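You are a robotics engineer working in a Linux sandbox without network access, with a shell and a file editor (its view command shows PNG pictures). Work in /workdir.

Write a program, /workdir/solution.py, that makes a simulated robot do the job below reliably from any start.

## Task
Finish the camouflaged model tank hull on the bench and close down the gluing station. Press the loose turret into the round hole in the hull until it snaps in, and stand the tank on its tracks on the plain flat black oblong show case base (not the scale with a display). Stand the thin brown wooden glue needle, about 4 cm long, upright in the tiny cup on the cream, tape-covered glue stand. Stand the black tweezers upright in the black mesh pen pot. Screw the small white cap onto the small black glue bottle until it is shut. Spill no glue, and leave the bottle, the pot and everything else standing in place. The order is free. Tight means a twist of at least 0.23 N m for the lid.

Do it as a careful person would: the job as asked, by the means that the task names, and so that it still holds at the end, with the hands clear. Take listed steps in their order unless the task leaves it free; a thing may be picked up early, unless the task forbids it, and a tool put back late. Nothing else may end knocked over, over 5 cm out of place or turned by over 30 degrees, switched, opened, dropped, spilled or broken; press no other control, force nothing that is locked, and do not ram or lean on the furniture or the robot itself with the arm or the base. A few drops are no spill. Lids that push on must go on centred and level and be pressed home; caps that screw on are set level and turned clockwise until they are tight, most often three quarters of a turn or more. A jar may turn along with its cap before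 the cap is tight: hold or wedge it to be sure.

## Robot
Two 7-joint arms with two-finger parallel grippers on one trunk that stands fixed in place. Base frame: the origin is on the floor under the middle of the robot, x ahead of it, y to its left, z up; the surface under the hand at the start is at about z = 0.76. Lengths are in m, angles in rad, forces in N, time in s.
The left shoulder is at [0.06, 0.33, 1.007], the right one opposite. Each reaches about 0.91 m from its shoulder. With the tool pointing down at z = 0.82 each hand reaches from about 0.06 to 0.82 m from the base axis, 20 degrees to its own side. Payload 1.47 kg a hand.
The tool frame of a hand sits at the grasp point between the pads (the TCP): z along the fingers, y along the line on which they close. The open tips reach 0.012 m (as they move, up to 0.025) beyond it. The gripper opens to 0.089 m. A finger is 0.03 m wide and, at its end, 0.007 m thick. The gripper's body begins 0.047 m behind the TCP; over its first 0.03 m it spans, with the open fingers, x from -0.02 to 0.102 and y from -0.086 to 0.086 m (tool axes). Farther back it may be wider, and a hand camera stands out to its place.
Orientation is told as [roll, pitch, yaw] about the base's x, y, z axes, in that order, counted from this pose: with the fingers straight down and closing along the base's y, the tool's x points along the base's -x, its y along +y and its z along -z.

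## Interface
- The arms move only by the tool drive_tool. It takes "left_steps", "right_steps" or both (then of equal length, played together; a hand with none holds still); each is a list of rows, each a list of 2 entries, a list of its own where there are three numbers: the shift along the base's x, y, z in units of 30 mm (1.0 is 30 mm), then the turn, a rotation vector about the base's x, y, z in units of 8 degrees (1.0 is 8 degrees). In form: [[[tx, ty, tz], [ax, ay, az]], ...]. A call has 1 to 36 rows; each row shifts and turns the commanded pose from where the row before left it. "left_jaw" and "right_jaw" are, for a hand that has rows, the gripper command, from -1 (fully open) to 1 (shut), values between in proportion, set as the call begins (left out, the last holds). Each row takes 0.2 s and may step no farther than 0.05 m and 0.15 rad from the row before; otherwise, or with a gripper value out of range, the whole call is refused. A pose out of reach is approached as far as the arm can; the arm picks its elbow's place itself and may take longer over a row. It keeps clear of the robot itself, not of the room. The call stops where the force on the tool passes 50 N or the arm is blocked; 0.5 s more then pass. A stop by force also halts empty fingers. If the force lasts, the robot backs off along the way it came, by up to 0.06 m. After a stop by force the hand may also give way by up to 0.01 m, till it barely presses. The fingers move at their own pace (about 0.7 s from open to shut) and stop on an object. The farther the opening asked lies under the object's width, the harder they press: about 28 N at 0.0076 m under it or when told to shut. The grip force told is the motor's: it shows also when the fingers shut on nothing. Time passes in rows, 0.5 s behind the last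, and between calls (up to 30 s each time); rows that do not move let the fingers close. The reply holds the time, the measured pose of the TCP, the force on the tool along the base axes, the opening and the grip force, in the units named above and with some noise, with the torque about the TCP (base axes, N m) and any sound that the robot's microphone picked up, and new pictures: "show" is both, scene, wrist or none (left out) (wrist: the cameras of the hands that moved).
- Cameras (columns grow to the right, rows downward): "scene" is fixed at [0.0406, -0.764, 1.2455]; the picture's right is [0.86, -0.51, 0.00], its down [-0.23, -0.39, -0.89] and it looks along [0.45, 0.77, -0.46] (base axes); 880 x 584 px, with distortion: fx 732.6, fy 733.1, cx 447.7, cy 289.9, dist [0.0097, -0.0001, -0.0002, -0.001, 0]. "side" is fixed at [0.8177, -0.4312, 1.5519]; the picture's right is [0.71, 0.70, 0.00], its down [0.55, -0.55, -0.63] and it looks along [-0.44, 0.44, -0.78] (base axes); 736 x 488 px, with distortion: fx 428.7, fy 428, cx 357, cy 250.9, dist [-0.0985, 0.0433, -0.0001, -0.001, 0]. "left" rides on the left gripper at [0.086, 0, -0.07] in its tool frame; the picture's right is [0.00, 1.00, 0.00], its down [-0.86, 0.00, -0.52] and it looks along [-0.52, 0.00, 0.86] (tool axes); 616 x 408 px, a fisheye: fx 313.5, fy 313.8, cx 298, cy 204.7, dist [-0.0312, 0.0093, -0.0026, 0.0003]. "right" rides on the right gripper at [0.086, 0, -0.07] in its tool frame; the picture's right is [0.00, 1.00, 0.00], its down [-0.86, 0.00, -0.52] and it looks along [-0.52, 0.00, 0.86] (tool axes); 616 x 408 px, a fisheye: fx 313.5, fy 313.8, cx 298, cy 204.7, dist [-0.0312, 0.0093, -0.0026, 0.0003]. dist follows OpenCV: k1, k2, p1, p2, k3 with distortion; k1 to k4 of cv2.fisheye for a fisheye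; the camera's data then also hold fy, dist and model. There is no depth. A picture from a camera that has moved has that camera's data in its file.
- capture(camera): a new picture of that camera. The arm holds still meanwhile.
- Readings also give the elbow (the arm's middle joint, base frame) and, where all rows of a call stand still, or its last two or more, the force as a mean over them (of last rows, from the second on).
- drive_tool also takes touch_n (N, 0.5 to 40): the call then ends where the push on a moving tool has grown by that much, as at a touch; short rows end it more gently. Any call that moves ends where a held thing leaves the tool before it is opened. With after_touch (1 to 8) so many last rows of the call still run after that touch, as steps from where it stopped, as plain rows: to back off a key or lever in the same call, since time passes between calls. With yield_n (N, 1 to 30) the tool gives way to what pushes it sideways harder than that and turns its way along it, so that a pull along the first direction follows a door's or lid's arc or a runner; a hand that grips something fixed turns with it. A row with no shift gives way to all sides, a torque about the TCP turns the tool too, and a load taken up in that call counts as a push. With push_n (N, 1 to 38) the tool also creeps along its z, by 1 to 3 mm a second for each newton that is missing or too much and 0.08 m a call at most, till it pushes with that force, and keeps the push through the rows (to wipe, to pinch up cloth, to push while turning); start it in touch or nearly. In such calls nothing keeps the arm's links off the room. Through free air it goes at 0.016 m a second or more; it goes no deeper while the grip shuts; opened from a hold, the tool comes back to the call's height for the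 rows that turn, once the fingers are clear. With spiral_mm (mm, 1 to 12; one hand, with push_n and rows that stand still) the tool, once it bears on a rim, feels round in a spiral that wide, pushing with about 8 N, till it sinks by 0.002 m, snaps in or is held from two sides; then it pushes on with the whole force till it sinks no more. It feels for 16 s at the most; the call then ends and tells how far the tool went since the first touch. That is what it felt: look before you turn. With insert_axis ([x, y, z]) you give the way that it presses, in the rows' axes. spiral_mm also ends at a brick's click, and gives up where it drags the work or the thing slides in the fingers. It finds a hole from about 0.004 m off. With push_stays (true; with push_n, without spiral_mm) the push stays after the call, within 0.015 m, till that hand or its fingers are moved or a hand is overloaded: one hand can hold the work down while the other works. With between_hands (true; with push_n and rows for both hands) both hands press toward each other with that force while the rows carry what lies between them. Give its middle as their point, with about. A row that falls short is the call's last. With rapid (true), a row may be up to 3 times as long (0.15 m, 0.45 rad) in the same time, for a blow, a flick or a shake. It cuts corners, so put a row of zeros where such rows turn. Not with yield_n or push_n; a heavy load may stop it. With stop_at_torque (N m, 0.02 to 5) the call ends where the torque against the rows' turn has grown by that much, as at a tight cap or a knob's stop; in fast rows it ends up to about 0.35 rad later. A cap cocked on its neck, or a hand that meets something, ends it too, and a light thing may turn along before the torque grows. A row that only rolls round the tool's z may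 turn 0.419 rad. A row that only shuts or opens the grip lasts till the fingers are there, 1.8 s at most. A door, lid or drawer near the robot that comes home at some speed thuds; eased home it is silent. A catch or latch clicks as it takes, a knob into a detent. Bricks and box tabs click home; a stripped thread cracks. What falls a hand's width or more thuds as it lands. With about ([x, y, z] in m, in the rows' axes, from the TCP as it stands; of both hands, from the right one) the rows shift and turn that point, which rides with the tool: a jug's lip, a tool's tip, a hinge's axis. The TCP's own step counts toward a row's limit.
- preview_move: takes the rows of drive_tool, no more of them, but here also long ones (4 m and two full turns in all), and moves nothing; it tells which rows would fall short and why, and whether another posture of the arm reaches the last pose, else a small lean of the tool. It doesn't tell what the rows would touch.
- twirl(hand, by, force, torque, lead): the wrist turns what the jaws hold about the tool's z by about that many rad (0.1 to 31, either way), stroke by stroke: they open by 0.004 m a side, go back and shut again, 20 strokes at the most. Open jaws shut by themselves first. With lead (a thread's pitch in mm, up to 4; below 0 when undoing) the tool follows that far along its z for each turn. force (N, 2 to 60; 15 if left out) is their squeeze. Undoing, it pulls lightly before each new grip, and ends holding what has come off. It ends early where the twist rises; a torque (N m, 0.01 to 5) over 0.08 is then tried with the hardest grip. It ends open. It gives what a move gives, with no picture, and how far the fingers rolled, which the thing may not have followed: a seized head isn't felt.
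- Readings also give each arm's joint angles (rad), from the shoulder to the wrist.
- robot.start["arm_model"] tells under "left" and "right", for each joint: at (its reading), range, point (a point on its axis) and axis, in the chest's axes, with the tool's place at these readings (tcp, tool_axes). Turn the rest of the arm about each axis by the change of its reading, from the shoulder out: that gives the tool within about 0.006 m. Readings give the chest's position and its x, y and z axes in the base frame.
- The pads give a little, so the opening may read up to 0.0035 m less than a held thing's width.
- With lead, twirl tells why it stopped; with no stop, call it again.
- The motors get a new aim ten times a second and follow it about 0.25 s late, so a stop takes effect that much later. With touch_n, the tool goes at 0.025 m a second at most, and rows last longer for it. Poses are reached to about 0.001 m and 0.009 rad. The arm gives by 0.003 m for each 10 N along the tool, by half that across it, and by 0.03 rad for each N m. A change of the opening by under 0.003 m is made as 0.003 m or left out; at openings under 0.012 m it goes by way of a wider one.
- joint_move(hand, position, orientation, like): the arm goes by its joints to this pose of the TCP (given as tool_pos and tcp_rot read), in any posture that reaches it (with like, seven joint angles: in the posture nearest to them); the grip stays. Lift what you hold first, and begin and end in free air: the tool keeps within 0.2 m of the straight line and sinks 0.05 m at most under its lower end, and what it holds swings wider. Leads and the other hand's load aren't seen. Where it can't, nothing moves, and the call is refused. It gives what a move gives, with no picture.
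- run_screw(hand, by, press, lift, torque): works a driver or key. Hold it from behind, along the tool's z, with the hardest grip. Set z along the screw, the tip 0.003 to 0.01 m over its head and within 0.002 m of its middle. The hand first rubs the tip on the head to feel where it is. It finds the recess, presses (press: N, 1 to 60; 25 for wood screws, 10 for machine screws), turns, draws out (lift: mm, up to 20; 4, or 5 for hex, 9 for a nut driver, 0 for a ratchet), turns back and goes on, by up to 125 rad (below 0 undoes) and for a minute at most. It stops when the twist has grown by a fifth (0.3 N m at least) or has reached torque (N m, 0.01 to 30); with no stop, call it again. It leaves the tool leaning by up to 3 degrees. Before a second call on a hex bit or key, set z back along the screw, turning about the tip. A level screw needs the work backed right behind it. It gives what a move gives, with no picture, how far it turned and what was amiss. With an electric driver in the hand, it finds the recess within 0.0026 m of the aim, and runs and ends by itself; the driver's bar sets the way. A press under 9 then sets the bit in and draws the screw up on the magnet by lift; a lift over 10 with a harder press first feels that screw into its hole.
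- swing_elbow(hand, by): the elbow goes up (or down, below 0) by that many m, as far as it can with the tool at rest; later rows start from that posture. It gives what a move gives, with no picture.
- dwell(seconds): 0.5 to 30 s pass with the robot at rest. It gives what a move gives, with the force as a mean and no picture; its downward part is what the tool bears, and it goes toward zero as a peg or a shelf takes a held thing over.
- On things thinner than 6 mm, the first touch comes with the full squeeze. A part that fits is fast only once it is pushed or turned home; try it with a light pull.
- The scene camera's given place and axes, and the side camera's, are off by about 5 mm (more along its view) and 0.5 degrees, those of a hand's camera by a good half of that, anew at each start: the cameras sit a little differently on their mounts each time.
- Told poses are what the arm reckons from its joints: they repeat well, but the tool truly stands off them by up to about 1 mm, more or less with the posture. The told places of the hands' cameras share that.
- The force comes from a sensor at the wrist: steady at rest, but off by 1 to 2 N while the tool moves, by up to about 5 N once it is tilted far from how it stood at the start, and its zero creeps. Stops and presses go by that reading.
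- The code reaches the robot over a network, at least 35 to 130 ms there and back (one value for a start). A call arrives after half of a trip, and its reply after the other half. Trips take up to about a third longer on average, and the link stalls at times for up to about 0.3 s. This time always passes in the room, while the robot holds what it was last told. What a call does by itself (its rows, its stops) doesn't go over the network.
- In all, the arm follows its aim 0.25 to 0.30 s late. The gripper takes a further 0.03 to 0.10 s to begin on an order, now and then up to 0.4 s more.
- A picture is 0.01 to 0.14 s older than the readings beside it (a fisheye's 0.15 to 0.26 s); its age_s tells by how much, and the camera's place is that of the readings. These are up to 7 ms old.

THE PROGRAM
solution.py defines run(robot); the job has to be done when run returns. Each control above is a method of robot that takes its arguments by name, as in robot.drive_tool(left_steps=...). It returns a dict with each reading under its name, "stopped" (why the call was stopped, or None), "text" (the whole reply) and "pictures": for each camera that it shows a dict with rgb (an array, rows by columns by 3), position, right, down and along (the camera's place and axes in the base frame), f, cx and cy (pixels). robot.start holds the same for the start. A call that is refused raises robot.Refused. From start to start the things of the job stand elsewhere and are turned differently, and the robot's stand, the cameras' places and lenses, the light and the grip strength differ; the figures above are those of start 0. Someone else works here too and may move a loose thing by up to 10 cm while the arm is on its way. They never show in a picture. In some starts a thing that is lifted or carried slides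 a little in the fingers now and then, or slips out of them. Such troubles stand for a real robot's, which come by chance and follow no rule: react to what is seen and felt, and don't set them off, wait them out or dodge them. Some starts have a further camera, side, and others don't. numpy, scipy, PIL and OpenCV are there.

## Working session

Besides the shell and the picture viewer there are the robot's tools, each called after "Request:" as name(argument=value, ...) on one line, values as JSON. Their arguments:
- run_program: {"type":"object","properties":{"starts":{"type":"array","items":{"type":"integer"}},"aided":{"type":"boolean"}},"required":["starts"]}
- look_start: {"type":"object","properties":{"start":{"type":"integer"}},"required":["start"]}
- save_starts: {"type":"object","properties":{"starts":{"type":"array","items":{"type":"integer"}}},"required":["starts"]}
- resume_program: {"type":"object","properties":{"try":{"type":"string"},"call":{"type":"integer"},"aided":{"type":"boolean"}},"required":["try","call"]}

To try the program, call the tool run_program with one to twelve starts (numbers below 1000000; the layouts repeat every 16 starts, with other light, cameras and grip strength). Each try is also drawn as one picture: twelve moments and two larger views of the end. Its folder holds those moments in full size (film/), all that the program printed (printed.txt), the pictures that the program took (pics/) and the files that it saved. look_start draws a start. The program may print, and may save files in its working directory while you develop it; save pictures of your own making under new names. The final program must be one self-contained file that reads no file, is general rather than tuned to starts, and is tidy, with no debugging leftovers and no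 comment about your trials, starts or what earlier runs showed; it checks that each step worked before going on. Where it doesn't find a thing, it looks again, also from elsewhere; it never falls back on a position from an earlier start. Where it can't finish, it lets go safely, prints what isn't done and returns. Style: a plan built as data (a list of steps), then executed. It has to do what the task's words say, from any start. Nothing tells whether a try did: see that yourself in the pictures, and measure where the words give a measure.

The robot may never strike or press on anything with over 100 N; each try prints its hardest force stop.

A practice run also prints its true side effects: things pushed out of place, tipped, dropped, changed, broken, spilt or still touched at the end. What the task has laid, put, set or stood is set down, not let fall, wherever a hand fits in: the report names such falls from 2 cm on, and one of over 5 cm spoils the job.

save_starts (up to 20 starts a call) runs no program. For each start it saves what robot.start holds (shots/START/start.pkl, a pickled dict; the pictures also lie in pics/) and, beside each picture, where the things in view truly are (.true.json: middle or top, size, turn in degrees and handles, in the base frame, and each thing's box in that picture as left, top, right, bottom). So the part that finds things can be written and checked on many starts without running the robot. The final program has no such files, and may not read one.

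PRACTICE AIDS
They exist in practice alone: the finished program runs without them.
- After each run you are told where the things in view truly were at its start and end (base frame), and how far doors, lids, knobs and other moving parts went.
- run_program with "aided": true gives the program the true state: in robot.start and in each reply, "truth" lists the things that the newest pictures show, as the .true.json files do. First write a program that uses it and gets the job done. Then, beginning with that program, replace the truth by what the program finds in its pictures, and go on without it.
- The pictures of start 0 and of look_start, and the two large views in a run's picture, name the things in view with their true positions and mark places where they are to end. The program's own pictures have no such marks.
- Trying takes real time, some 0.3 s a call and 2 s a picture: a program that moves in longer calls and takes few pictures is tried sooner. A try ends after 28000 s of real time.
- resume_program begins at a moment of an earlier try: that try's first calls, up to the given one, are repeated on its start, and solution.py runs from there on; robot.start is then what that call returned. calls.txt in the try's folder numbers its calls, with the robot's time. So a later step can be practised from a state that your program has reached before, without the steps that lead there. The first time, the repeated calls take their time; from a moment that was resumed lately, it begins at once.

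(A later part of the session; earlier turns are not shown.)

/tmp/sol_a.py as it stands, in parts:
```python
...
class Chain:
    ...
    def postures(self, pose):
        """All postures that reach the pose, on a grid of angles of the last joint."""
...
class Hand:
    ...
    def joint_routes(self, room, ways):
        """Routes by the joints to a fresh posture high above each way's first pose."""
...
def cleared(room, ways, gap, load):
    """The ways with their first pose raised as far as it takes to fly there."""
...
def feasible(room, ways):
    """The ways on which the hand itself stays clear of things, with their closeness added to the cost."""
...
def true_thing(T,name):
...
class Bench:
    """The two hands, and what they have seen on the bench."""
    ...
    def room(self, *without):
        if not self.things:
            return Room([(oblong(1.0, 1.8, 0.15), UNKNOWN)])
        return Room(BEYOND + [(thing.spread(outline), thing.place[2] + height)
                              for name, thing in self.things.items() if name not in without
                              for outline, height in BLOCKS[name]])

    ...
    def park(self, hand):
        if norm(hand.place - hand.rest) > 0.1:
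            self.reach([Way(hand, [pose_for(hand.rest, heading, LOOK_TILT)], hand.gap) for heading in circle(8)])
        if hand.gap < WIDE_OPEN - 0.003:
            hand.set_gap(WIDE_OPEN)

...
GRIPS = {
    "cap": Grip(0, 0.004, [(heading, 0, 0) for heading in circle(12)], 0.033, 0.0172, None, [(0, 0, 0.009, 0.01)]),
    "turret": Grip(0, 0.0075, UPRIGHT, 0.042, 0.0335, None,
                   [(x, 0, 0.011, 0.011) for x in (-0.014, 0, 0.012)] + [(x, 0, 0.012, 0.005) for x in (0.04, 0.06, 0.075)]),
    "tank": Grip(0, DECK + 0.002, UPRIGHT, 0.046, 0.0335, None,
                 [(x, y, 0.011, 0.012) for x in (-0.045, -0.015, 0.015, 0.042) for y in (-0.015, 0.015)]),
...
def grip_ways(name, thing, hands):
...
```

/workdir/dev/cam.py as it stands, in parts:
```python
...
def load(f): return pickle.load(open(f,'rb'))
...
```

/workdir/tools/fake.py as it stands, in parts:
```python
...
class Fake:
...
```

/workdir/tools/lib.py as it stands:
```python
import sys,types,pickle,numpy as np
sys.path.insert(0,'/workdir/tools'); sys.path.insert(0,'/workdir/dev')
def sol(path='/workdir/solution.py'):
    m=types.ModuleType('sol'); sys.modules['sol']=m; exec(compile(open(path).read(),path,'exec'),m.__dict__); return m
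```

Request:
run_program(starts=[1], aided=true)

```text
start 1: the program ran to its end; ended at 349 s after 182 calls; force stops 0; side effects: none; picture: runs/030_start1/film.png
truly, at the start (base frame, m): model tank hull middle [0.353, 0.042, 0.771], turned -99.0 degrees; case top [0.33, 0.17, 0.772], turned -90.0 degrees; glue needle middle [0.273, 0.075, 0.762], turned -90.0 degrees; glue cup top [0.331, -0.091, 0.779], turned -90.0 degrees; black tweezers middle [0.227, -0.172, 0.764], turned 82.0 degrees; pen pot top [0.638, -0.321, 0.764], turned 98.0 degrees; lens glue bottle middle [0.622, -0.211, 0.796], turned 130.0 degrees; curing box power switch middle [0.495, -0.415, 0.866], turned to 8.0 degrees (shut 8.0, open -8.0); used foil sheet middle [0.36, -0.262, 0.76], its own corners [[0.309, -0.243, 0.76], [0.323, -0.301, 0.76], [0.41, -0.281, 0.76], [0.397, -0.222, 0.76]], 100% lying open; lid middle [0.48, -0.27, 0.768], turned -90.0 degrees; holographic foil sheet middle [0.345, -0.191, 0.76], its own corners [[0.282, -0.165, 0.76], [0.299, -0.242, 0.765], [0.408, -0.218, 0.76], [0.391, -0.14, 0.76]], 100% lying open; clear backing film middle [0.288, -0.246, 0.76], its own corners [[0.271, -0.224, 0.76], [0.284, -0.273, 0.76], [0.305, -0.267, 0.76], [0.292, -0.219, 0.76]], 100% lying open; model road wheel middle [0.384, -0.13, 0.766], turned 83.0 degrees; model road wheel middle [0.23, -0.266, 0.762], turned 22.0 degrees; model stowage box middle [0.365, -0.119, 0.766], turned -61.0 degrees; small parts tin middle [0.38, -0.116, 0.769], turned -90.0 degrees
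truly, at the end (base frame, m): model tank hull middle [0.334, 0.169, 0.783], turned -90.0 degrees; case top [0.331, 0.17, 0.772], turned -90.0 degrees; glue needle middle [0.329, -0.094, 0.795], turned -157.0 degrees; glue cup top [0.331, -0.091, 0.779], turned -90.0 degrees; black tweezers middle [0.617, -0.307, 0.832], turned -30.0 degrees; pen pot top [0.638, -0.321, 0.764], turned 98.0 degrees; lens glue bottle middle [0.626, -0.208, 0.796], turned 122.0 degrees; curing box power switch middle [0.495, -0.415, 0.866], turned to 8.0 degrees (shut 8.0, open -8.0); curing box start button middle [0.495, -0.54, 0.867], slid to -0.0 (shut 0.0, open 0.004); nearly empty bag of model parts middle [0.325, 0.304, 0.765]; curing box middle [0.55, -0.48, 0.812], turned -90.0 degrees; curing box drawer middle [0.499, -0.48, 0.782], slid to 0.0 (shut 0.0, open 0.15); model road wheel middle [0.23, -0.266, 0.762], turned 22.0 degrees; model road wheel middle [0.216, -0.268, 0.762], turned 50.0 degrees; used foil sheet middle [0.36, -0.262, 0.76], its own corners [[0.309, -0.243, 0.76], [0.323, -0.301, 0.76], [0.41, -0.281, 0.76], [0.397, -0.222, 0.76]], 100% lying open; inspection card middle [0.49, 0.47, 0.76], turned -97.0 degrees
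truly, parts that move: curing box power switch turns from 8 (shut) to -8 (open) degrees: 8 at the start, 8 to 8 on the way, 8 at the end; curing box start button slides from 0 (shut) to 4 (open) mm: -0 at the start, -0 to -0 on the way, -0 at the end; zero button slides from 0 (shut) to 4 (open) mm: -0 at the start, -0 to -0 on the way, -0 at the end; count button slides from 0 (shut) to 5 (open) mm: -0 at the start, -0 to -0 on the way, -0 at the end; curing box drawer slides from 0 (shut) to 150 (open) mm: 0 at the start, 0 to 0 on the way, 0 at the end; black tweezers leaf turns from 0 (shut) to 2 (open) degrees: -0 at the start, -0 to -0 on the way, -0 at the end; fume fan switch turns from 8 (shut) to -8 (open) degrees: 8 at the start, 8 to 8 on the way, 8 at the end
0.7  0.9] gap 0.0197
   shut right 0.002 [ 0.2191 -0.2301  0.7885] [82. 36.] F [ 0.1 -0.3  2.5]
   reach ('pot',) right [ 0.5943 -0.2962  0.9988] [150. -66.] -> [ 0.5848 -0.2907  0.8848] [150. -66.] cost 0.0 cpu 0.9 t 279
      [21 t=279] black tweezers: [0.227, -0.172, 0.764] 82.0 -> [0.626, -0.311, 0.946] -28.0 tilt 102
   touch True [ 0.5845 -0.2915  0.8848] [150. -67.] aim z 0.8748 F [ 0.2 -0.3  1.1] gap 0.002
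   reach () right [ 0.6543 -0.355   0.9357] [116.  31.] ->  cost 1.3 cpu 0.3 t 298
      [22 t=298] black tweezers: [0.626, -0.311, 0.946] -28.0 -> [0.617, -0.307, 0.832] -30.0 tilt 103
done: stand the tweezers in the pen pot
   reach () right [ 0.3  -0.44  1.12] [90. 31.] ->  cost 0.0 cpu 0.3 t 304
   reach ('cup',) right [ 0.3576 -0.1176  0.8447] [135.  31.] ->  cost 0.0 cpu 0.4 t 310
      [23 t=310] model stowage box: [0.365, -0.119, 0.766] -61.0 -> [0.383, -0.11, 0.766] 5.0 tilt 0
      [23 t=310] model hatch: [0.37, -0.129, 0.765] 3.0 -> [0.377, -0.101, 0.765] 40.0 tilt 0
   reach ('needle',) right [0.2353 0.075  0.8257] [ 0. 31.] -> [0.2468 0.075  0.7846] [ 0. 63.] cost 0.3 cpu 1.5 t 323
      [24 t=323] model stowage box: [0.383, -0.11, 0.766] 5.0 -> [0.405, -0.02, 0.761] 20.0 tilt 0
      [24 t=323] model road wheel: [0.216, -0.268, 0.762] 50.0 -> [0.376, -0.077, 0.762] -69.0 tilt 0
      [24 t=323] model hatch: [0.377, -0.101, 0.765] 40.0 -> [0.374, -0.111, 0.765] 7.0 tilt 0
   touch True [0.2466 0.0757 0.785 ] [-0. 63.] aim z 0.7806 F [-0.2 -0.3  0.7] gap 0.0136
   shut right 0.0035 [0.2464 0.0763 0.7847] [-0. 63.] F [-0.8 -1.3  6.8]
   reach ('cup',) right [ 0.3381 -0.1136  0.8571] [285. -27.] -> [ 0.3381 -0.1136  0.8251] [285. -27.] cost 0.0 cpu 0.9 t 337
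      [25 t=337] glue needle: [0.273, 0.075, 0.762] -90.0 -> [0.332, -0.093, 0.831] -161.0 tilt 0
      [25 t=337] model stowage box: [0.405, -0.02, 0.761] 20.0 -> [0.377, -0.135, 0.766] -79.0 tilt 0
      [25 t=337] model hatch: [0.374, -0.111, 0.765] 7.0 -> [0.377, -0.101, 0.765] 40.0 tilt 0
   reach () right [ 0.3212 -0.0546  0.8447] [-75.  31.] ->  cost 0.0 cpu 0.3 t 345
      [26 t=345] glue needle: [0.332, -0.093, 0.831] -161.0 -> [0.329, -0.094, 0.795] -157.0 tilt 23
      [26 t=345] model hatch: [0.377, -0.101, 0.765] 40.0 -> [0.388, -0.102, 0.765] -83.0 tilt 0
      [26 t=345] model stowage box: [0.377, -0.135, 0.766] -79.0 -> [0.383, -0.11, 0.766] 5.0 tilt 0
done: stand the needle in the glue cup
   reach () right [ 0.3  -0.44  1.12] [270.  31.] ->  cost 0.0 cpu 0.4 t 349
```

```bash
cd /workdir; grep -v "stowage\|hatch\|road wheel\|reach ()" runs/030_start1/printed.txt | cut -c1-190 | head -70; grep "START\|setback\|not done\|Error" /tmp/fake_all.txt
```

```text
   search [] missing
   reach ('bottle',) right [ 0.622  -0.2487  0.8607] [90. 31.] ->  cost 0.4 cpu 0.4 t 52
   reach ('cap',) right [ 0.5177 -0.27    0.8357] [180.  31.] -> [ 0.48   -0.27    0.7892] [180.   0.] cost 0.1 cpu 2.2 t 59
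   touch False [ 0.4803 -0.2694  0.7894] [180.   0.] aim z 0.7892 F [ 0.1 -0.4  0.2] gap 0.0328
   shut right 0.0177 [ 0.4804 -0.2695  0.7895] [180.   0.] F [-0.1 -0.4  0.2]
   reach ('bottle',) right [ 0.6224 -0.2105  0.8825] [180.   0.] -> [ 0.6224 -0.2105  0.8545] [-15.   0.] cost 0.0 cpu 0.7 t 69
      [10 t=69] lid: [0.48, -0.27, 0.768] -90.0 -> [0.622, -0.21, 0.861] -90.0 tilt 0
   touch True [ 0.623  -0.21    0.8526] [180.   0.] aim z 0.8425 F [0.  0.  0.4] gap 0.0177
   press '' [ 0.626  -0.2096  0.8502] [-15.   1.] F [ 0.3 -0.2 10.6]
done: set the cap on the bottle
   reach ('bottle',) left [ 0.626  -0.1719  0.8757] [270.  31.] -> [ 0.626  -0.197   0.8021] [270.  65.] cost 0.0 cpu 7.2 t 108
      [11 t=108] lens glue bottle: [0.622, -0.211, 0.796] 130.0 -> [0.626, -0.208, 0.796] 122.0 tilt 0
      [11 t=108] lid: [0.622, -0.21, 0.861] -90.0 -> [0.626, -0.208, 0.829] 75.0 tilt 0
   touch False [ 0.6258 -0.196   0.8015] [-90.  65.] aim z 0.8021 F [-0.7  0.   0. ] gap 0.0403
   shut left 0.0267 [ 0.6259 -0.1959  0.8018] [-90.  65.] F [-0.7  0.   0. ]
   reach ('bottle',) right [ 0.6381 -0.2412  0.8838] [110.  42.] -> [ 0.6254 -0.2098  0.8466] [70. 42.] cost 0.2 cpu 7.1 t 131
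   shut right 0.0177 [ 0.6263 -0.2102  0.8468] [110.  42.] F [ 0.1 -0.8  0.2]
   twist 0.0 False
   shut right 0.0171 [ 0.6263 -0.2091  0.8468] [110.  42.] F [-0.6 -0.3  0.1]
   twist 0.342 True
done: screw the cap tight
   reach ('hull',) left [0.3762 0.0692 0.8257] [225.  31.] ->  cost 0.0 cpu 0.3 t 171
   reach ('turret',) left [0.5733 0.2168 0.8297] [ 1. 31.] -> [0.611  0.2175 0.7967] [1. 0.] cost 0.0 cpu 0.9 t 180
   touch False [0.6113 0.218  0.7975] [ 1. -0.] aim z 0.7967 F [-0.1  0.1  0.1] gap 0.042
   shut left 0.0351 [0.6113 0.218  0.7975] [ 1. -0.] F [0.  0.1 0.2]
   reach ('hull',) left [0.3499 0.043  0.8295] [-9. -0.] -> [0.3499 0.043  0.8215] [-9. -0.] cost 0.0 cpu 0.2 t 191
      [14 t=191] model turret: [0.585, 0.217, 0.773] -89.0 -> [0.323, 0.047, 0.806] -98.0 tilt 1
   touch True [0.3501 0.0432 0.8104] [-9. -0.] aim z 0.7975 F [-0.2  0.2  1. ] gap 0.0351
   press 'snap' [0.3513 0.0417 0.8089] [-9.  1.] F [-0.5  1.2  8.5]
done: press the turret into the hull
   reach ('case',) left [0.33   0.1323 0.8257] [90. 31.] ->  cost 0.0 cpu 0.4 t 214
      [15 t=214] model turret: [0.323, 0.047, 0.806] -98.0 -> [0.325, 0.045, 0.784] -98.0 tilt 0
   reach ('tank',) left [0.3141 0.0476 0.8257] [-9. 31.] -> [0.3513 0.0417 0.8092] [-9.  0.] cost 0.0 cpu 0.4 t 219
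   touch False [0.3517 0.0413 0.8095] [-9.  0.] aim z 0.8092 F [-0.1  0.2  0.1] gap 0.0461
   shut left 0.0348 [0.3517 0.0415 0.8096] [-9.  0.] F [0.1 0.2 0. ]
   reach ('case',) left [0.3302 0.17   0.8436] [-0.  0.] -> [0.3302 0.17   0.8216] [-0.  0.] cost 0.1 cpu 0.2 t 228
      [17 t=228] model tank hull: [0.353, 0.042, 0.771] -99.0 -> [0.334, 0.169, 0.806] -90.0 tilt 0
      [17 t=228] model turret: [0.325, 0.045, 0.784] -98.0 -> [0.304, 0.169, 0.819] -89.0 tilt 0
   touch True [0.3307 0.1695 0.8214] [-1.  0.] aim z 0.8166 F [-0.8 -0.1  0.8] gap 0.0348
      [18 t=236] model tank hull: [0.334, 0.169, 0.806] -90.0 -> [0.334, 0.169, 0.783] -90.0 tilt 0
      [18 t=236] model turret: [0.304, 0.169, 0.819] -89.0 -> [0.304, 0.169, 0.796] -89.0 tilt 0
done: stand the tank on the show case base
   reach ('pot',) right [ 0.638  -0.3587  0.8857] [90. 31.] ->  cost 0.7 cpu 0.4 t 247
      [19 t=247] lid: [0.626, -0.208, 0.829] 75.0 -> [0.626, -0.208, 0.829] 3.0 tilt 0
   reach ('tweezers',) right [ 0.2218 -0.2093  0.8257] [82. 31.] -> [ 0.2188 -0.2303  0.7891] [82. 36.] cost 2.0 cpu 0.9 t 260
   touch True [ 0.2192 -0.2299  0.789 ] [82. 36.] aim z 0.7851 F [ 0.1 -0.7  0.9] gap 0.0197
   shut right 0.002 [ 0.2191 -0.2301  0.7885] [82. 36.] F [ 0.1 -0.3  2.5]
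   reach ('pot',) right [ 0.5943 -0.2962  0.9988] [150. -66.] -> [ 0.5848 -0.2907  0.8848] [150. -66.] cost 0.0 cpu 0.9 t 279
      [21 t=279] black tweezers: [0.227, -0.172, 0.764] 82.0 -> [0.626, -0.311, 0.946] -28.0 tilt 102
   touch True [ 0.5845 -0.2915  0.8848] [150. -67.] aim z 0.8748 F [ 0.2 -0.3  1.1] gap 0.002
      [22 t=298] black tweezers: [0.626, -0.311, 0.946] -28.0 -> [0.617, -0.307, 0.832] -30.0 tilt 103
done: stand the tweezers in the pen pot
   reach ('cup',) right [ 0.3576 -0.1176  0.8447] [135.  31.] ->  cost 0.0 cpu 0.4 t 310
   reach ('needle',) right [0.2353 0.075  0.8257] [ 0. 31.] -> [0.2468 0.075  0.7846] [ 0. 63.] cost 0.3 cpu 1.5 t 323
   touch True [0.2466 0.0757 0.785 ] [-0. 63.] aim z 0.7806 F [-0.2 -0.3  0.7] gap 0.0136
   shut right 0.0035 [0.2464 0.0763 0.7847] [-0. 63.] F [-0.8 -1.3  6.8]
   reach ('cup',) right [ 0.3381 -0.1136  0.8571] [285. -27.] -> [ 0.3381 -0.1136  0.8251] [285. -27.] cost 0.0 cpu 0.9 t 337
      [25 t=337] glue needle: [0.273, 0.075, 0.762] -90.0 -> [0.332, -0.093, 0.831] -161.0 tilt 0
      [26 t=345] glue needle: [0.332, -0.093, 0.831] -161.0 -> [0.329, -0.094, 0.795] -157.0 tilt 23
done: stand the needle in the glue cup
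START 1 cpu 51 calls 141 jmoves 30 time 261
setback, stand the tweezers in the pen pot: no arm can get there
setback, stand the tweezers in the pen pot: no arm can get there
setback, stand the tweezers in the pen pot: no arm can get there
setback, stand the tweezers in the pen pot: no arm can get there
not done: stand the tweezers in the pen pot
START 2 cpu 32 calls 114 jmoves 20 time 206
setback, screw the cap tight: the left hand did not reach its place
```

View /workdir/runs/030_start1/film.png

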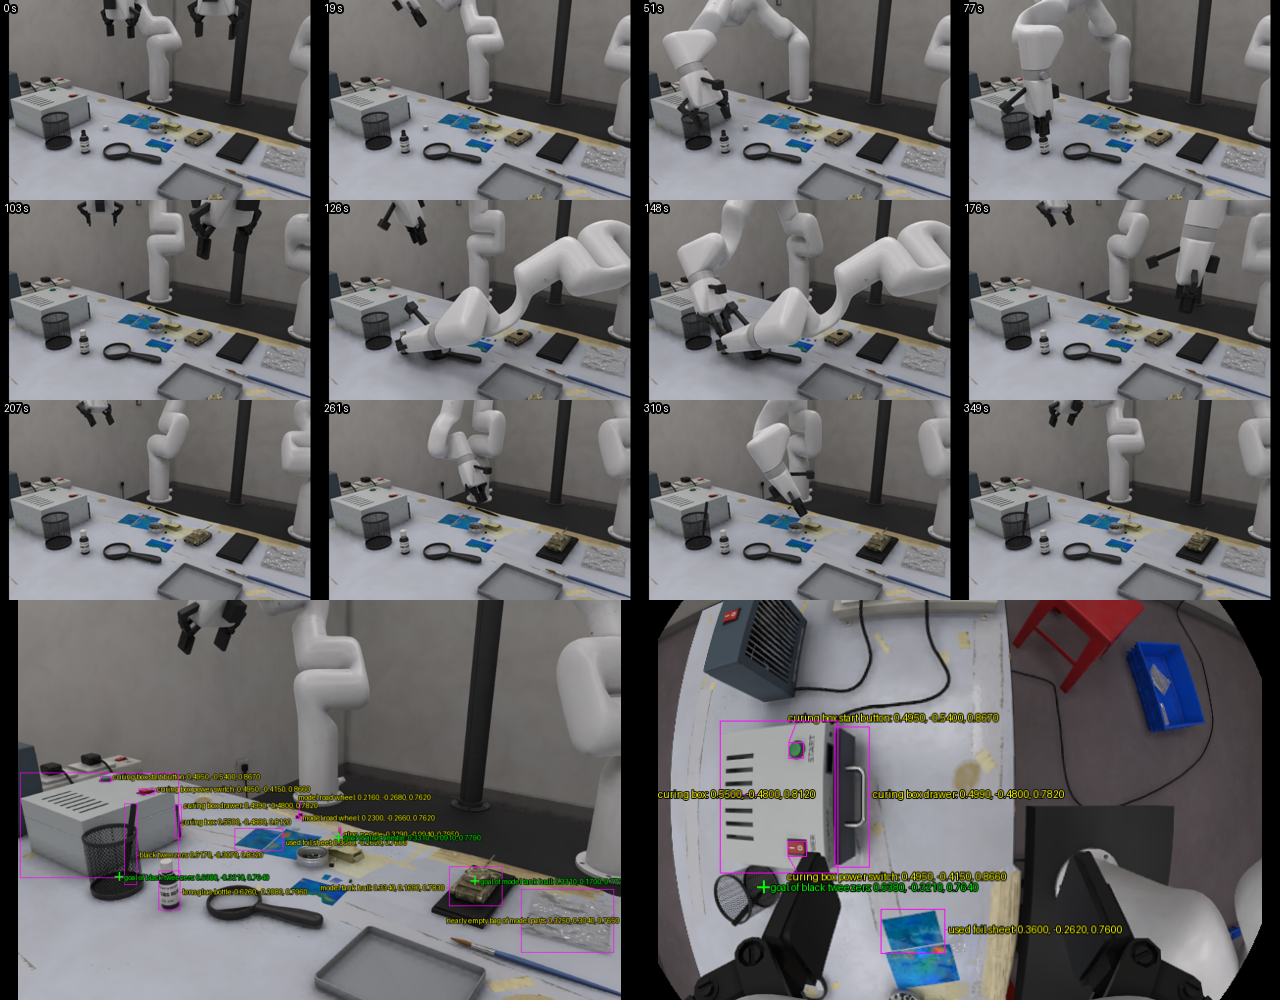

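```bash
cd /workdir && ps aux | grep fake2 | head -3; tail -22 /tmp/fake_all.txt | cut -c1-200; ls -la --time-style=full-iso runs/030_start1 | head -8;  ls -la --time-style=full-iso /tmp/fake_all.txt
```

```text
agent     3676  0.0  0.0   4320  2660 ?        S    11:22   0:00 grep fake2
   touch True [ 0.4291 -0.1901  0.8021] [-45.  65.] aim z 0.8021 F [0 0 0] gap 0.04
   shut right 0.0265 [ 0.4291 -0.1901  0.8021] [-45.  65.] F [0 0 0]
   reach ('bottle',) left [ 0.4575 -0.1572  0.876 ] [245.  52.] -> [ 0.4441 -0.1962  0.8452] [205.  52.] cost 0.0 cpu 5.9 t 77
   shut left 0.0172 [ 0.4408 -0.1929  0.8452] [-115.   52.] F [0 0 0]
   twist 0.3 False
setback, screw the cap tight: the left hand did not reach its place
Traceback (most recent call last):
  File "/workdir/tools/fake2.py", line 33, in <module>
    for s in sys.argv[1:]: run(int(s))
                           ~~~^^^^^^^^
  File "/workdir/tools/fake2.py", line 30, in run
    try: m.run(f)
         ~~~~~^^^
  File "/workdir/solution.py", line 1104, in run
    bench.stand_clear()
    ~~~~~~~~~~~~~~~~~^^
  File "/workdir/solution.py", line 782, in stand_clear
    hand.go(moved(hand.pose, UP * 0.07))
    ~~~~~~~^^^^^^^^^^^^^^^^^^^^^^^^^^^^^
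  File "/workdir/solution.py", line 396, in go
    raise Setback(f"the {self.side} hand did not reach its place")
sol.Setback: the left hand did not reach its place
total 21560
drwxr-xr-x  4 agent agent    4096 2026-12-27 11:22:20.135926977 +0000 .
drwxr-xr-x 30 agent agent    4096 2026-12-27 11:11:20.323956608 +0000 ..
-rw-r--r--  1 agent agent  758037 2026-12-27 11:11:33.342980584 +0000 000_v.pkl
-rw-r--r--  1 agent agent  757808 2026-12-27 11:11:40.578110201 +0000 001_v.pkl
-rw-r--r--  1 agent agent  758188 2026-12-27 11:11:46.769811361 +0000 002_v.pkl
-rw-r--r--  1 agent agent  758442 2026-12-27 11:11:54.239085217 +0000 003_v.pkl
-rw-r--r--  1 agent agent  758622 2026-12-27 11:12:05.185847835 +0000 004_v.pkl
-rw-r--r-- 1 agent agent 12921 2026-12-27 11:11:18.811956676 +0000 /tmp/fake_all.txt
```

```bash
cd /workdir && python - <<'E'
import glob,os,pickle
fs=sorted(glob.glob('runs/030_start1/*.pkl')); t0=os.path.getmtime(fs[0]); pr=0
for f in fs:
    d=pickle.load(open(f,'rb')); t=os.path.getmtime(f)-t0
    print(os.path.basename(f),d['side'],d['held'],'sim %.0f real %.0f  d %.0f'%(d['state']['time_s'],t,t-pr)); pr=t
E
nproc; uptime
```

```text
000_v.pkl left None sim 6 real 0  d 0
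001_v.pkl left None sim 9 real 7  d 7
002_v.pkl left None sim 12 real 13  d 6
003_v.pkl left None sim 16 real 21  d 7
004_v.pkl right None sim 21 real 32  d 11
005_v.pkl right None sim 25 real 40  d 8
006_v.pkl right None sim 27 real 45  d 5
007_v.pkl right None sim 31 real 53  d 8
008_v.pkl right None sim 52 real 94  d 41
009_v.pkl right None sim 59 real 107  d 13
010_held.pkl right cap sim 69 real 126  d 18
011_v.pkl left None sim 108 real 196  d 70
012_v.pkl left None sim 171 real 340  d 145
013_v.pkl left None sim 180 real 357  d 17
014_held.pkl left turret sim 191 real 374  d 17
015_v.pkl left None sim 214 real 409  d 35
016_v.pkl left None sim 219 real 418  d 9
017_held.pkl left tank sim 228 real 433  d 15
018_v.pkl left None sim 236 real 447  d 14
019_v.pkl right None sim 247 real 463  d 16
020_v.pkl right None sim 260 real 480  d 17
021_held.pkl right tweezers sim 279 real 521  d 41
022_v.pkl right None sim 298 real 549  d 28
023_v.pkl right None sim 310 real 566  d 17
024_v.pkl right None sim 323 real 580  d 14
025_held.pkl right needle sim 337 real 600  d 21
026_v.pkl right None sim 345 real 612  d 11
2
 11:22:50 up  2:34,  0 users,  load average: 0.14, 0.15, 0.14
```

```bash
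cd /workdir && cat > /tmp/dbg.py <<'E'
import sys,numpy as np,math
sys.path.insert(0,'/workdir/tools')
from lib import sol
from fake import Fake
def setup(start):
    m=sol(); f=Fake(m.__dict__,start,verbose=False); T={t['name']+('' if 'centre' in t else '^'):t for t in f.start['truth']}
    cup=np.array(T['glue cup^']['top'])
    T.setdefault('lid',dict(name='lid',centre=list(cup+[0.149,-0.179,-0.011]),yaw=0,tilt=0,foot_top_z=[0.76,0.776]))
    T.setdefault('model turret',dict(name='model turret',centre=list(cup+[0.254,0.308,-0.006]),yaw=-89,tilt=0,foot_top_z=[0.764,0.782]))
    T.setdefault('curing box',dict(name='curing box',centre=list(cup+[0.219,-0.389,0.033]),yaw=-89,tilt=0))
    b=m.Bench(f); m.SHOOT=False
    for h in b.hands: b.park(h)
    b.things={n:m.true_thing(T,n) for n in ["curing box", "bottle", "pot", "case", "hull", "stand", "cup", "turret", "cap", "tweezers", "needle"]}
    return m,b
if __name__=='__main__':
  for s in range(16):
    m,b=setup(s); name='tweezers'; th=b.things[name]; print('start',s,th.place,round(th.angle/m.DEG))
    for turned,tilt in [(0,56),(0,46),(0,36),(0,26),(180,-36),(180,-26)]:
        m.GRIPS[name].slants=[(turned*m.DEG,tilt*m.DEG,0)]; out=[]
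        for h in b.hands:
            w=m.grip_ways(name,th,[h]); w1=m.cleared(b.room(),w,h.gap,h.load); w2=m.feasible(b.room(name),w1)
            r=h.joint_routes(b.room(),w2); q=h.chain.postures(w[0].poses[-1])
            out.append('%s clr %d feas %s nq %3d best %s'%(h.side[0],len(w1),'%.1f'%w2[0].cost if w2 else ' - ',len(q),'%.1f'%min(x.cost for x in r) if r else ' - '))
        print('    ',turned,tilt,out)
E
cp /tmp/dbg.py tools/dbg.py; OMP_NUM_THREADS=1 python tools/dbg.py | grep -v reach
```

```text
start 0 [ 0.264 -0.289  0.76 ] -65
     0 56 ['l clr 1 feas 0.0 nq 481 best 3.1', 'r clr 1 feas 0.0 nq 257 best 3.0']
     0 46 ['l clr 1 feas 0.0 nq 548 best 2.8', 'r clr 1 feas 0.0 nq 229 best 2.1']
     0 36 ['l clr 1 feas 0.0 nq 539 best 2.8', 'r clr 1 feas 0.0 nq 242 best 2.0']
     0 26 ['l clr 1 feas 0.0 nq 271 best 2.8', 'r clr 1 feas 0.0 nq 199 best 2.0']
     180 -36 ['l clr 1 feas 0.0 nq 535 best  - ', 'r clr 1 feas 0.0 nq 238 best  - ']
     180 -26 ['l clr 1 feas 0.0 nq 262 best  - ', 'r clr 1 feas 0.0 nq 184 best  - ']
start 1 [ 0.227 -0.172  0.76 ] 82
     0 56 ['l clr 1 feas 0.0 nq   0 best  - ', 'r clr 1 feas 0.0 nq 176 best  - ']
     0 46 ['l clr 1 feas 0.0 nq   0 best  - ', 'r clr 1 feas 0.0 nq 187 best  - ']
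     0 36 ['l clr 1 feas 0.0 nq   0 best  - ', 'r clr 1 feas 0.0 nq 160 best 4.9']
     0 26 ['l clr 1 feas 0.0 nq  47 best  - ', 'r clr 1 feas 0.0 nq 144 best 4.0']
     180 -36 ['l clr 1 feas 0.0 nq   0 best  - ', 'r clr 1 feas 0.0 nq 142 best  - ']
     180 -26 ['l clr 1 feas 0.0 nq  82 best  - ', 'r clr 1 feas 0.0 nq 154 best  - ']
start 2 [ 0.342 -0.275  0.76 ] -18
     0 56 ['l clr 1 feas 0.0 nq 289 best  - ', 'r clr 1 feas 0.0 nq 195 best  - ']
     0 46 ['l clr 1 feas 0.0 nq 263 best  - ', 'r clr 1 feas 0.0 nq 160 best  - ']
     0 36 ['l clr 1 feas 0.0 nq 224 best  - ', 'r clr 1 feas 0.0 nq 142 best  - ']
     0 26 ['l clr 1 feas 0.0 nq 185 best 5.7', 'r clr 1 feas 0.0 nq 159 best 3.7']
     180 -36 ['l clr 1 feas 0.0 nq 223 best  - ', 'r clr 1 feas 0.0 nq 162 best  - ']
     180 -26 ['l clr 1 feas 0.0 nq 184 best  - ', 'r clr 1 feas 0.0 nq 195 best  - ']
start 3 [ 0.227 -0.122  0.76 ] 82
     0 56 ['l clr 1 feas 0.0 nq   0 best  - ', 'r clr 1 feas 0.0 nq 195 best  - ']
     0 46 ['l clr 1 feas 0.0 nq  22 best  - ', 'r clr 1 feas 0.0 nq 156 best  - ']
     0 36 ['l clr 1 feas 0.0 nq  52 best  - ', 'r clr 1 feas 0.0 nq 142 best 3.8']
     0 26 ['l clr 1 feas 0.0 nq  63 best  - ', 'r clr 1 feas 0.0 nq 138 best 2.8']
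     180 -36 ['l clr 1 feas 0.0 nq  90 best  - ', 'r clr 1 feas 0.0 nq 142 best  - ']
     180 -26 ['l clr 1 feas 0.0 nq 100 best  - ', 'r clr 1 feas 0.0 nq 174 best  - ']
start 4 [ 0.318 -0.26   0.76 ] 175
     0 56 ['l clr 1 feas 1.4 nq   0 best  - ', 'r clr 1 feas 1.4 nq 130 best 4.0']
     0 46 ['l clr 1 feas 0.2 nq   0 best  - ', 'r clr 1 feas 0.2 nq 133 best 2.0']
     0 36 ['l clr 1 feas 0.0 nq   0 best  - ', 'r clr 1 feas 0.0 nq 202 best 1.8']
     0 26 ['l clr 1 feas 0.0 nq   0 best  - ', 'r clr 1 feas 0.0 nq 237 best 1.7']
     180 -36 ['l clr 1 feas 0.0 nq   0 best  - ', 'r clr 1 feas 0.0 nq 217 best  - ']
     180 -26 ['l clr 1 feas 0.0 nq   0 best  - ', 'r clr 1 feas 0.0 nq 252 best  - ']
start 5 [ 0.314 -0.24   0.76 ] -115
     0 56 ['l clr 1 feas 0.0 nq 222 best 2.6', 'r clr 1 feas 0.0 nq 122 best 2.6']
     0 46 ['l clr 1 feas 0.0 nq 206 best 2.5', 'r clr 1 feas 0.0 nq 181 best 2.5']
     0 36 ['l clr 1 feas 0.0 nq 202 best 2.5', 'r clr 1 feas 0.0 nq 207 best 2.4']
     0 26 ['l clr 1 feas 0.0 nq 189 best 2.5', 'r clr 1 feas 0.0 nq 222 best 2.3']
     180 -36 ['l clr 1 feas 0.0 nq 203 best  - ', 'r clr 1 feas 0.0 nq 211 best  - ']
     180 -26 ['l clr 1 feas 0.0 nq 189 best  - ', 'r clr 1 feas 0.0 nq 232 best  - ']
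start 6 [ 0.277 -0.072  0.76 ] 82
     0 56 ['l clr 1 feas 0.0 nq  30 best  - ', 'r clr 1 feas 0.0 nq 232 best 3.8']
     0 46 ['l clr 1 feas 0.0 nq  63 best  - ', 'r clr 1 feas 0.0 nq 251 best 3.6']
     0 36 ['l clr 1 feas 0.0 nq  68 best 3.1', 'r clr 1 feas 0.0 nq 294 best 3.3']
     0 26 ['l clr 1 feas 0.0 nq  73 best 2.7', 'r clr 1 feas 0.0 nq 230 best 2.3']
     180 -36 ['l clr 1 feas 0.0 nq 105 best  - ', 'r clr 1 feas 0.0 nq 266 best  - ']
     180 -26 ['l clr 1 feas 0.0 nq 112 best 2.2', 'r clr 1 feas 0.0 nq 247 best  - ']
start 7 [ 0.227 -0.122  0.76 ] 82
     0 56 ['l clr 1 feas 0.0 nq   0 best  - ', 'r clr 1 feas 0.0 nq 195 best  - ']
     0 46 ['l clr 1 feas 0.0 nq  22 best  - ', 'r clr 1 feas 0.0 nq 156 best  - ']
     0 36 ['l clr 1 feas 0.0 nq  52 best  - ', 'r clr 1 feas 0.0 nq 142 best 3.8']
     0 26 ['l clr 1 feas 0.0 nq  63 best  - ', 'r clr 1 feas 0.0 nq 138 best 2.8']
     180 -36 ['l clr 1 feas 0.0 nq  90 best  - ', 'r clr 1 feas 0.0 nq 144 best  - ']
     180 -26 ['l clr 1 feas 0.0 nq 100 best  - ', 'r clr 1 feas 0.0 nq 174 best  - ']
start 8 [ 0.297 -0.295  0.76 ] -30
     0 56 ['l clr 1 feas 0.0 nq 383 best  - ', 'r clr 1 feas 0.0 nq 162 best 3.1']
     0 46 ['l clr 1 feas 0.0 nq 327 best  - ', 'r clr 1 feas 0.0 nq 193 best 3.3']
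     0 36 ['l clr 1 feas 0.0 nq 267 best  - ', 'r clr 1 feas 0.0 nq 171 best 2.8']
     0 26 ['l clr 1 feas 0.0 nq 211 best  - ', 'r clr 1 feas 0.0 nq 142 best 2.5']
     180 -36 ['l clr 1 feas 0.0 nq 257 best  - ', 'r clr 1 feas 0.0 nq 152 best  - ']
     180 -26 ['l clr 1 feas 0.0 nq 199 best  - ', 'r clr 1 feas 0.0 nq 162 best  - ']
start 9 [ 0.321 -0.26   0.76 ] -177
     0 56 ['l clr 1 feas 0.0 nq   0 best  - ', 'r clr 1 feas 0.0 nq 129 best 1.9']
     0 46 ['l clr 1 feas 0.0 nq   0 best  - ', 'r clr 1 feas 0.0 nq 130 best 1.8']
     0 36 ['l clr 1 feas 0.0 nq   0 best  - ', 'r clr 1 feas 0.0 nq 194 best 1.7']
     0 26 ['l clr 1 feas 0.0 nq  60 best  - ', 'r clr 1 feas 0.0 nq 232 best 1.7']
     180 -36 ['l clr 1 feas 0.0 nq   0 best  - ', 'r clr 1 feas 0.0 nq 211 best  - ']
     180 -26 ['l clr 1 feas 0.0 nq  61 best  - ', 'r clr 1 feas 0.0 nq 251 best  - ']
start 10 [ 0.227 -0.072  0.76 ] 82
     0 56 ['l clr 1 feas 0.0 nq  53 best  - ', 'r clr 1 feas 0.0 nq 172 best  - ']
     0 46 ['l clr 1 feas 0.0 nq  61 best  - ', 'r clr 1 feas 0.0 nq 144 best  - ']
     0 36 ['l clr 1 feas 0.0 nq  74 best  - ', 'r clr 1 feas 0.0 nq 130 best  - ']
     0 26 ['l clr 1 feas 0.0 nq  81 best 4.4', 'r clr 1 feas 0.0 nq 200 best 4.3']
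     180 -36 ['l clr 1 feas 0.0 nq 110 best  - ', 'r clr 1 feas 0.0 nq 164 best  - ']
     180 -26 ['l clr 1 feas 0.0 nq 116 best  - ', 'r clr 1 feas 0.0 nq 236 best  - ']
start 11 [ 0.242 -0.299  0.76 ] -58
     0 56 ['l clr 1 feas 0.0 nq 490 best  - ', 'r clr 1 feas 0.0 nq 237 best 3.0']
     0 46 ['l clr 1 feas 0.0 nq 550 best  - ', 'r clr 1 feas 0.0 nq 242 best 2.1']
     0 36 ['l clr 1 feas 0.0 nq 459 best  - ', 'r clr 1 feas 0.0 nq 177 best 2.1']
     0 26 ['l clr 1 feas 0.0 nq 242 best  - ', 'r clr 1 feas 0.0 nq 176 best 2.1']
     180 -36 ['l clr 1 feas 0.0 nq 457 best  - ', 'r clr 1 feas 0.0 nq 166 best  - ']
     180 -26 ['l clr 1 feas 0.0 nq 239 best  - ', 'r clr 1 feas 0.0 nq 150 best  - ']
start 12 [ 0.225 -0.147  0.76 ] 126
     0 56 ['l clr 1 feas 0.0 nq   0 best  - ', 'r clr 1 feas 0.0 nq 245 best 2.1']
     0 46 ['l clr 1 feas 0.0 nq   0 best  - ', 'r clr 1 feas 0.0 nq 269 best 2.1']
     0 36 ['l clr 1 feas 0.0 nq  42 best  - ', 'r clr 1 feas 0.0 nq 295 best 2.0']
     0 26 ['l clr 1 feas 0.0 nq  59 best  - ', 'r clr 1 feas 0.0 nq 312 best 2.2']
     180 -36 ['l clr 1 feas 0.0 nq  85 best  - ', 'r clr 1 feas 0.0 nq 280 best 2.7']
     180 -26 ['l clr 1 feas 0.0 nq  92 best  - ', 'r clr 1 feas 0.0 nq 279 best 2.9']
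start 13 [ 0.319 -0.256  0.76 ] -10
     0 56 ['l clr 1 feas 0.0 nq 232 best  - ', 'r clr 1 feas 0.0 nq 123 best  - ']
     0 46 ['l clr 1 feas 0.0 nq 224 best  - ', 'r clr 1 feas 0.0 nq  75 best  - ']
     0 36 ['l clr 1 feas 0.0 nq 208 best  - ', 'r clr 1 feas 0.0 nq  84 best 6.9']
     0 26 ['l clr 1 feas 0.0 nq 183 best  - ', 'r clr 1 feas 0.0 nq  81 best 2.8']
     180 -36 ['l clr 1 feas 0.3 nq 208 best  - ', 'r clr 1 feas 0.3 nq  84 best  - ']
     180 -26 ['l clr 1 feas 0.3 nq 179 best  - ', 'r clr 1 feas 0.3 nq 117 best  - ']
start 14 [ 0.201 -0.209  0.76 ] -85
     0 56 ['l clr 1 feas 0.0 nq 385 best 2.7', 'r clr 1 feas 0.0 nq 196 best  - ']
     0 46 ['l clr 1 feas 0.0 nq 441 best 2.6', 'r clr 1 feas 0.0 nq 230 best  - ']
     0 36 ['l clr 1 feas 0.0 nq 505 best 2.5', 'r clr 1 feas 0.0 nq 273 best 2.7']
     0 26 ['l clr 1 feas 0.0 nq 362 best 2.4', 'r clr 1 feas 0.0 nq 241 best 2.1']
     180 -36 ['l clr 1 feas 0.0 nq 501 best  - ', 'r clr 1 feas 0.0 nq 276 best  - ']
     180 -26 ['l clr 1 feas 0.0 nq 348 best  - ', 'r clr 1 feas 0.0 nq 245 best  - ']
start 15 [ 0.278 -0.301  0.76 ] -85
     0 56 ['l clr 1 feas 0.0 nq 430 best 2.8', 'r clr 1 feas 0.0 nq 250 best 2.4']
     0 46 ['l clr 1 feas 0.0 nq 506 best 2.8', 'r clr 1 feas 0.0 nq 263 best 2.4']
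     0 36 ['l clr 1 feas 0.0 nq 445 best 2.7', 'r clr 1 feas 0.0 nq 263 best 2.0']
     0 26 ['l clr 1 feas 0.0 nq 240 best 2.7', 'r clr 1 feas 0.0 nq 269 best 2.1']
     180 -36 ['l clr 1 feas 0.0 nq 443 best  - ', 'r clr 1 feas 0.0 nq 272 best 2.4']
     180 -26 ['l clr 1 feas 0.0 nq 238 best  - ', 'r clr 1 feas 0.0 nq 274 best 2.6']
```

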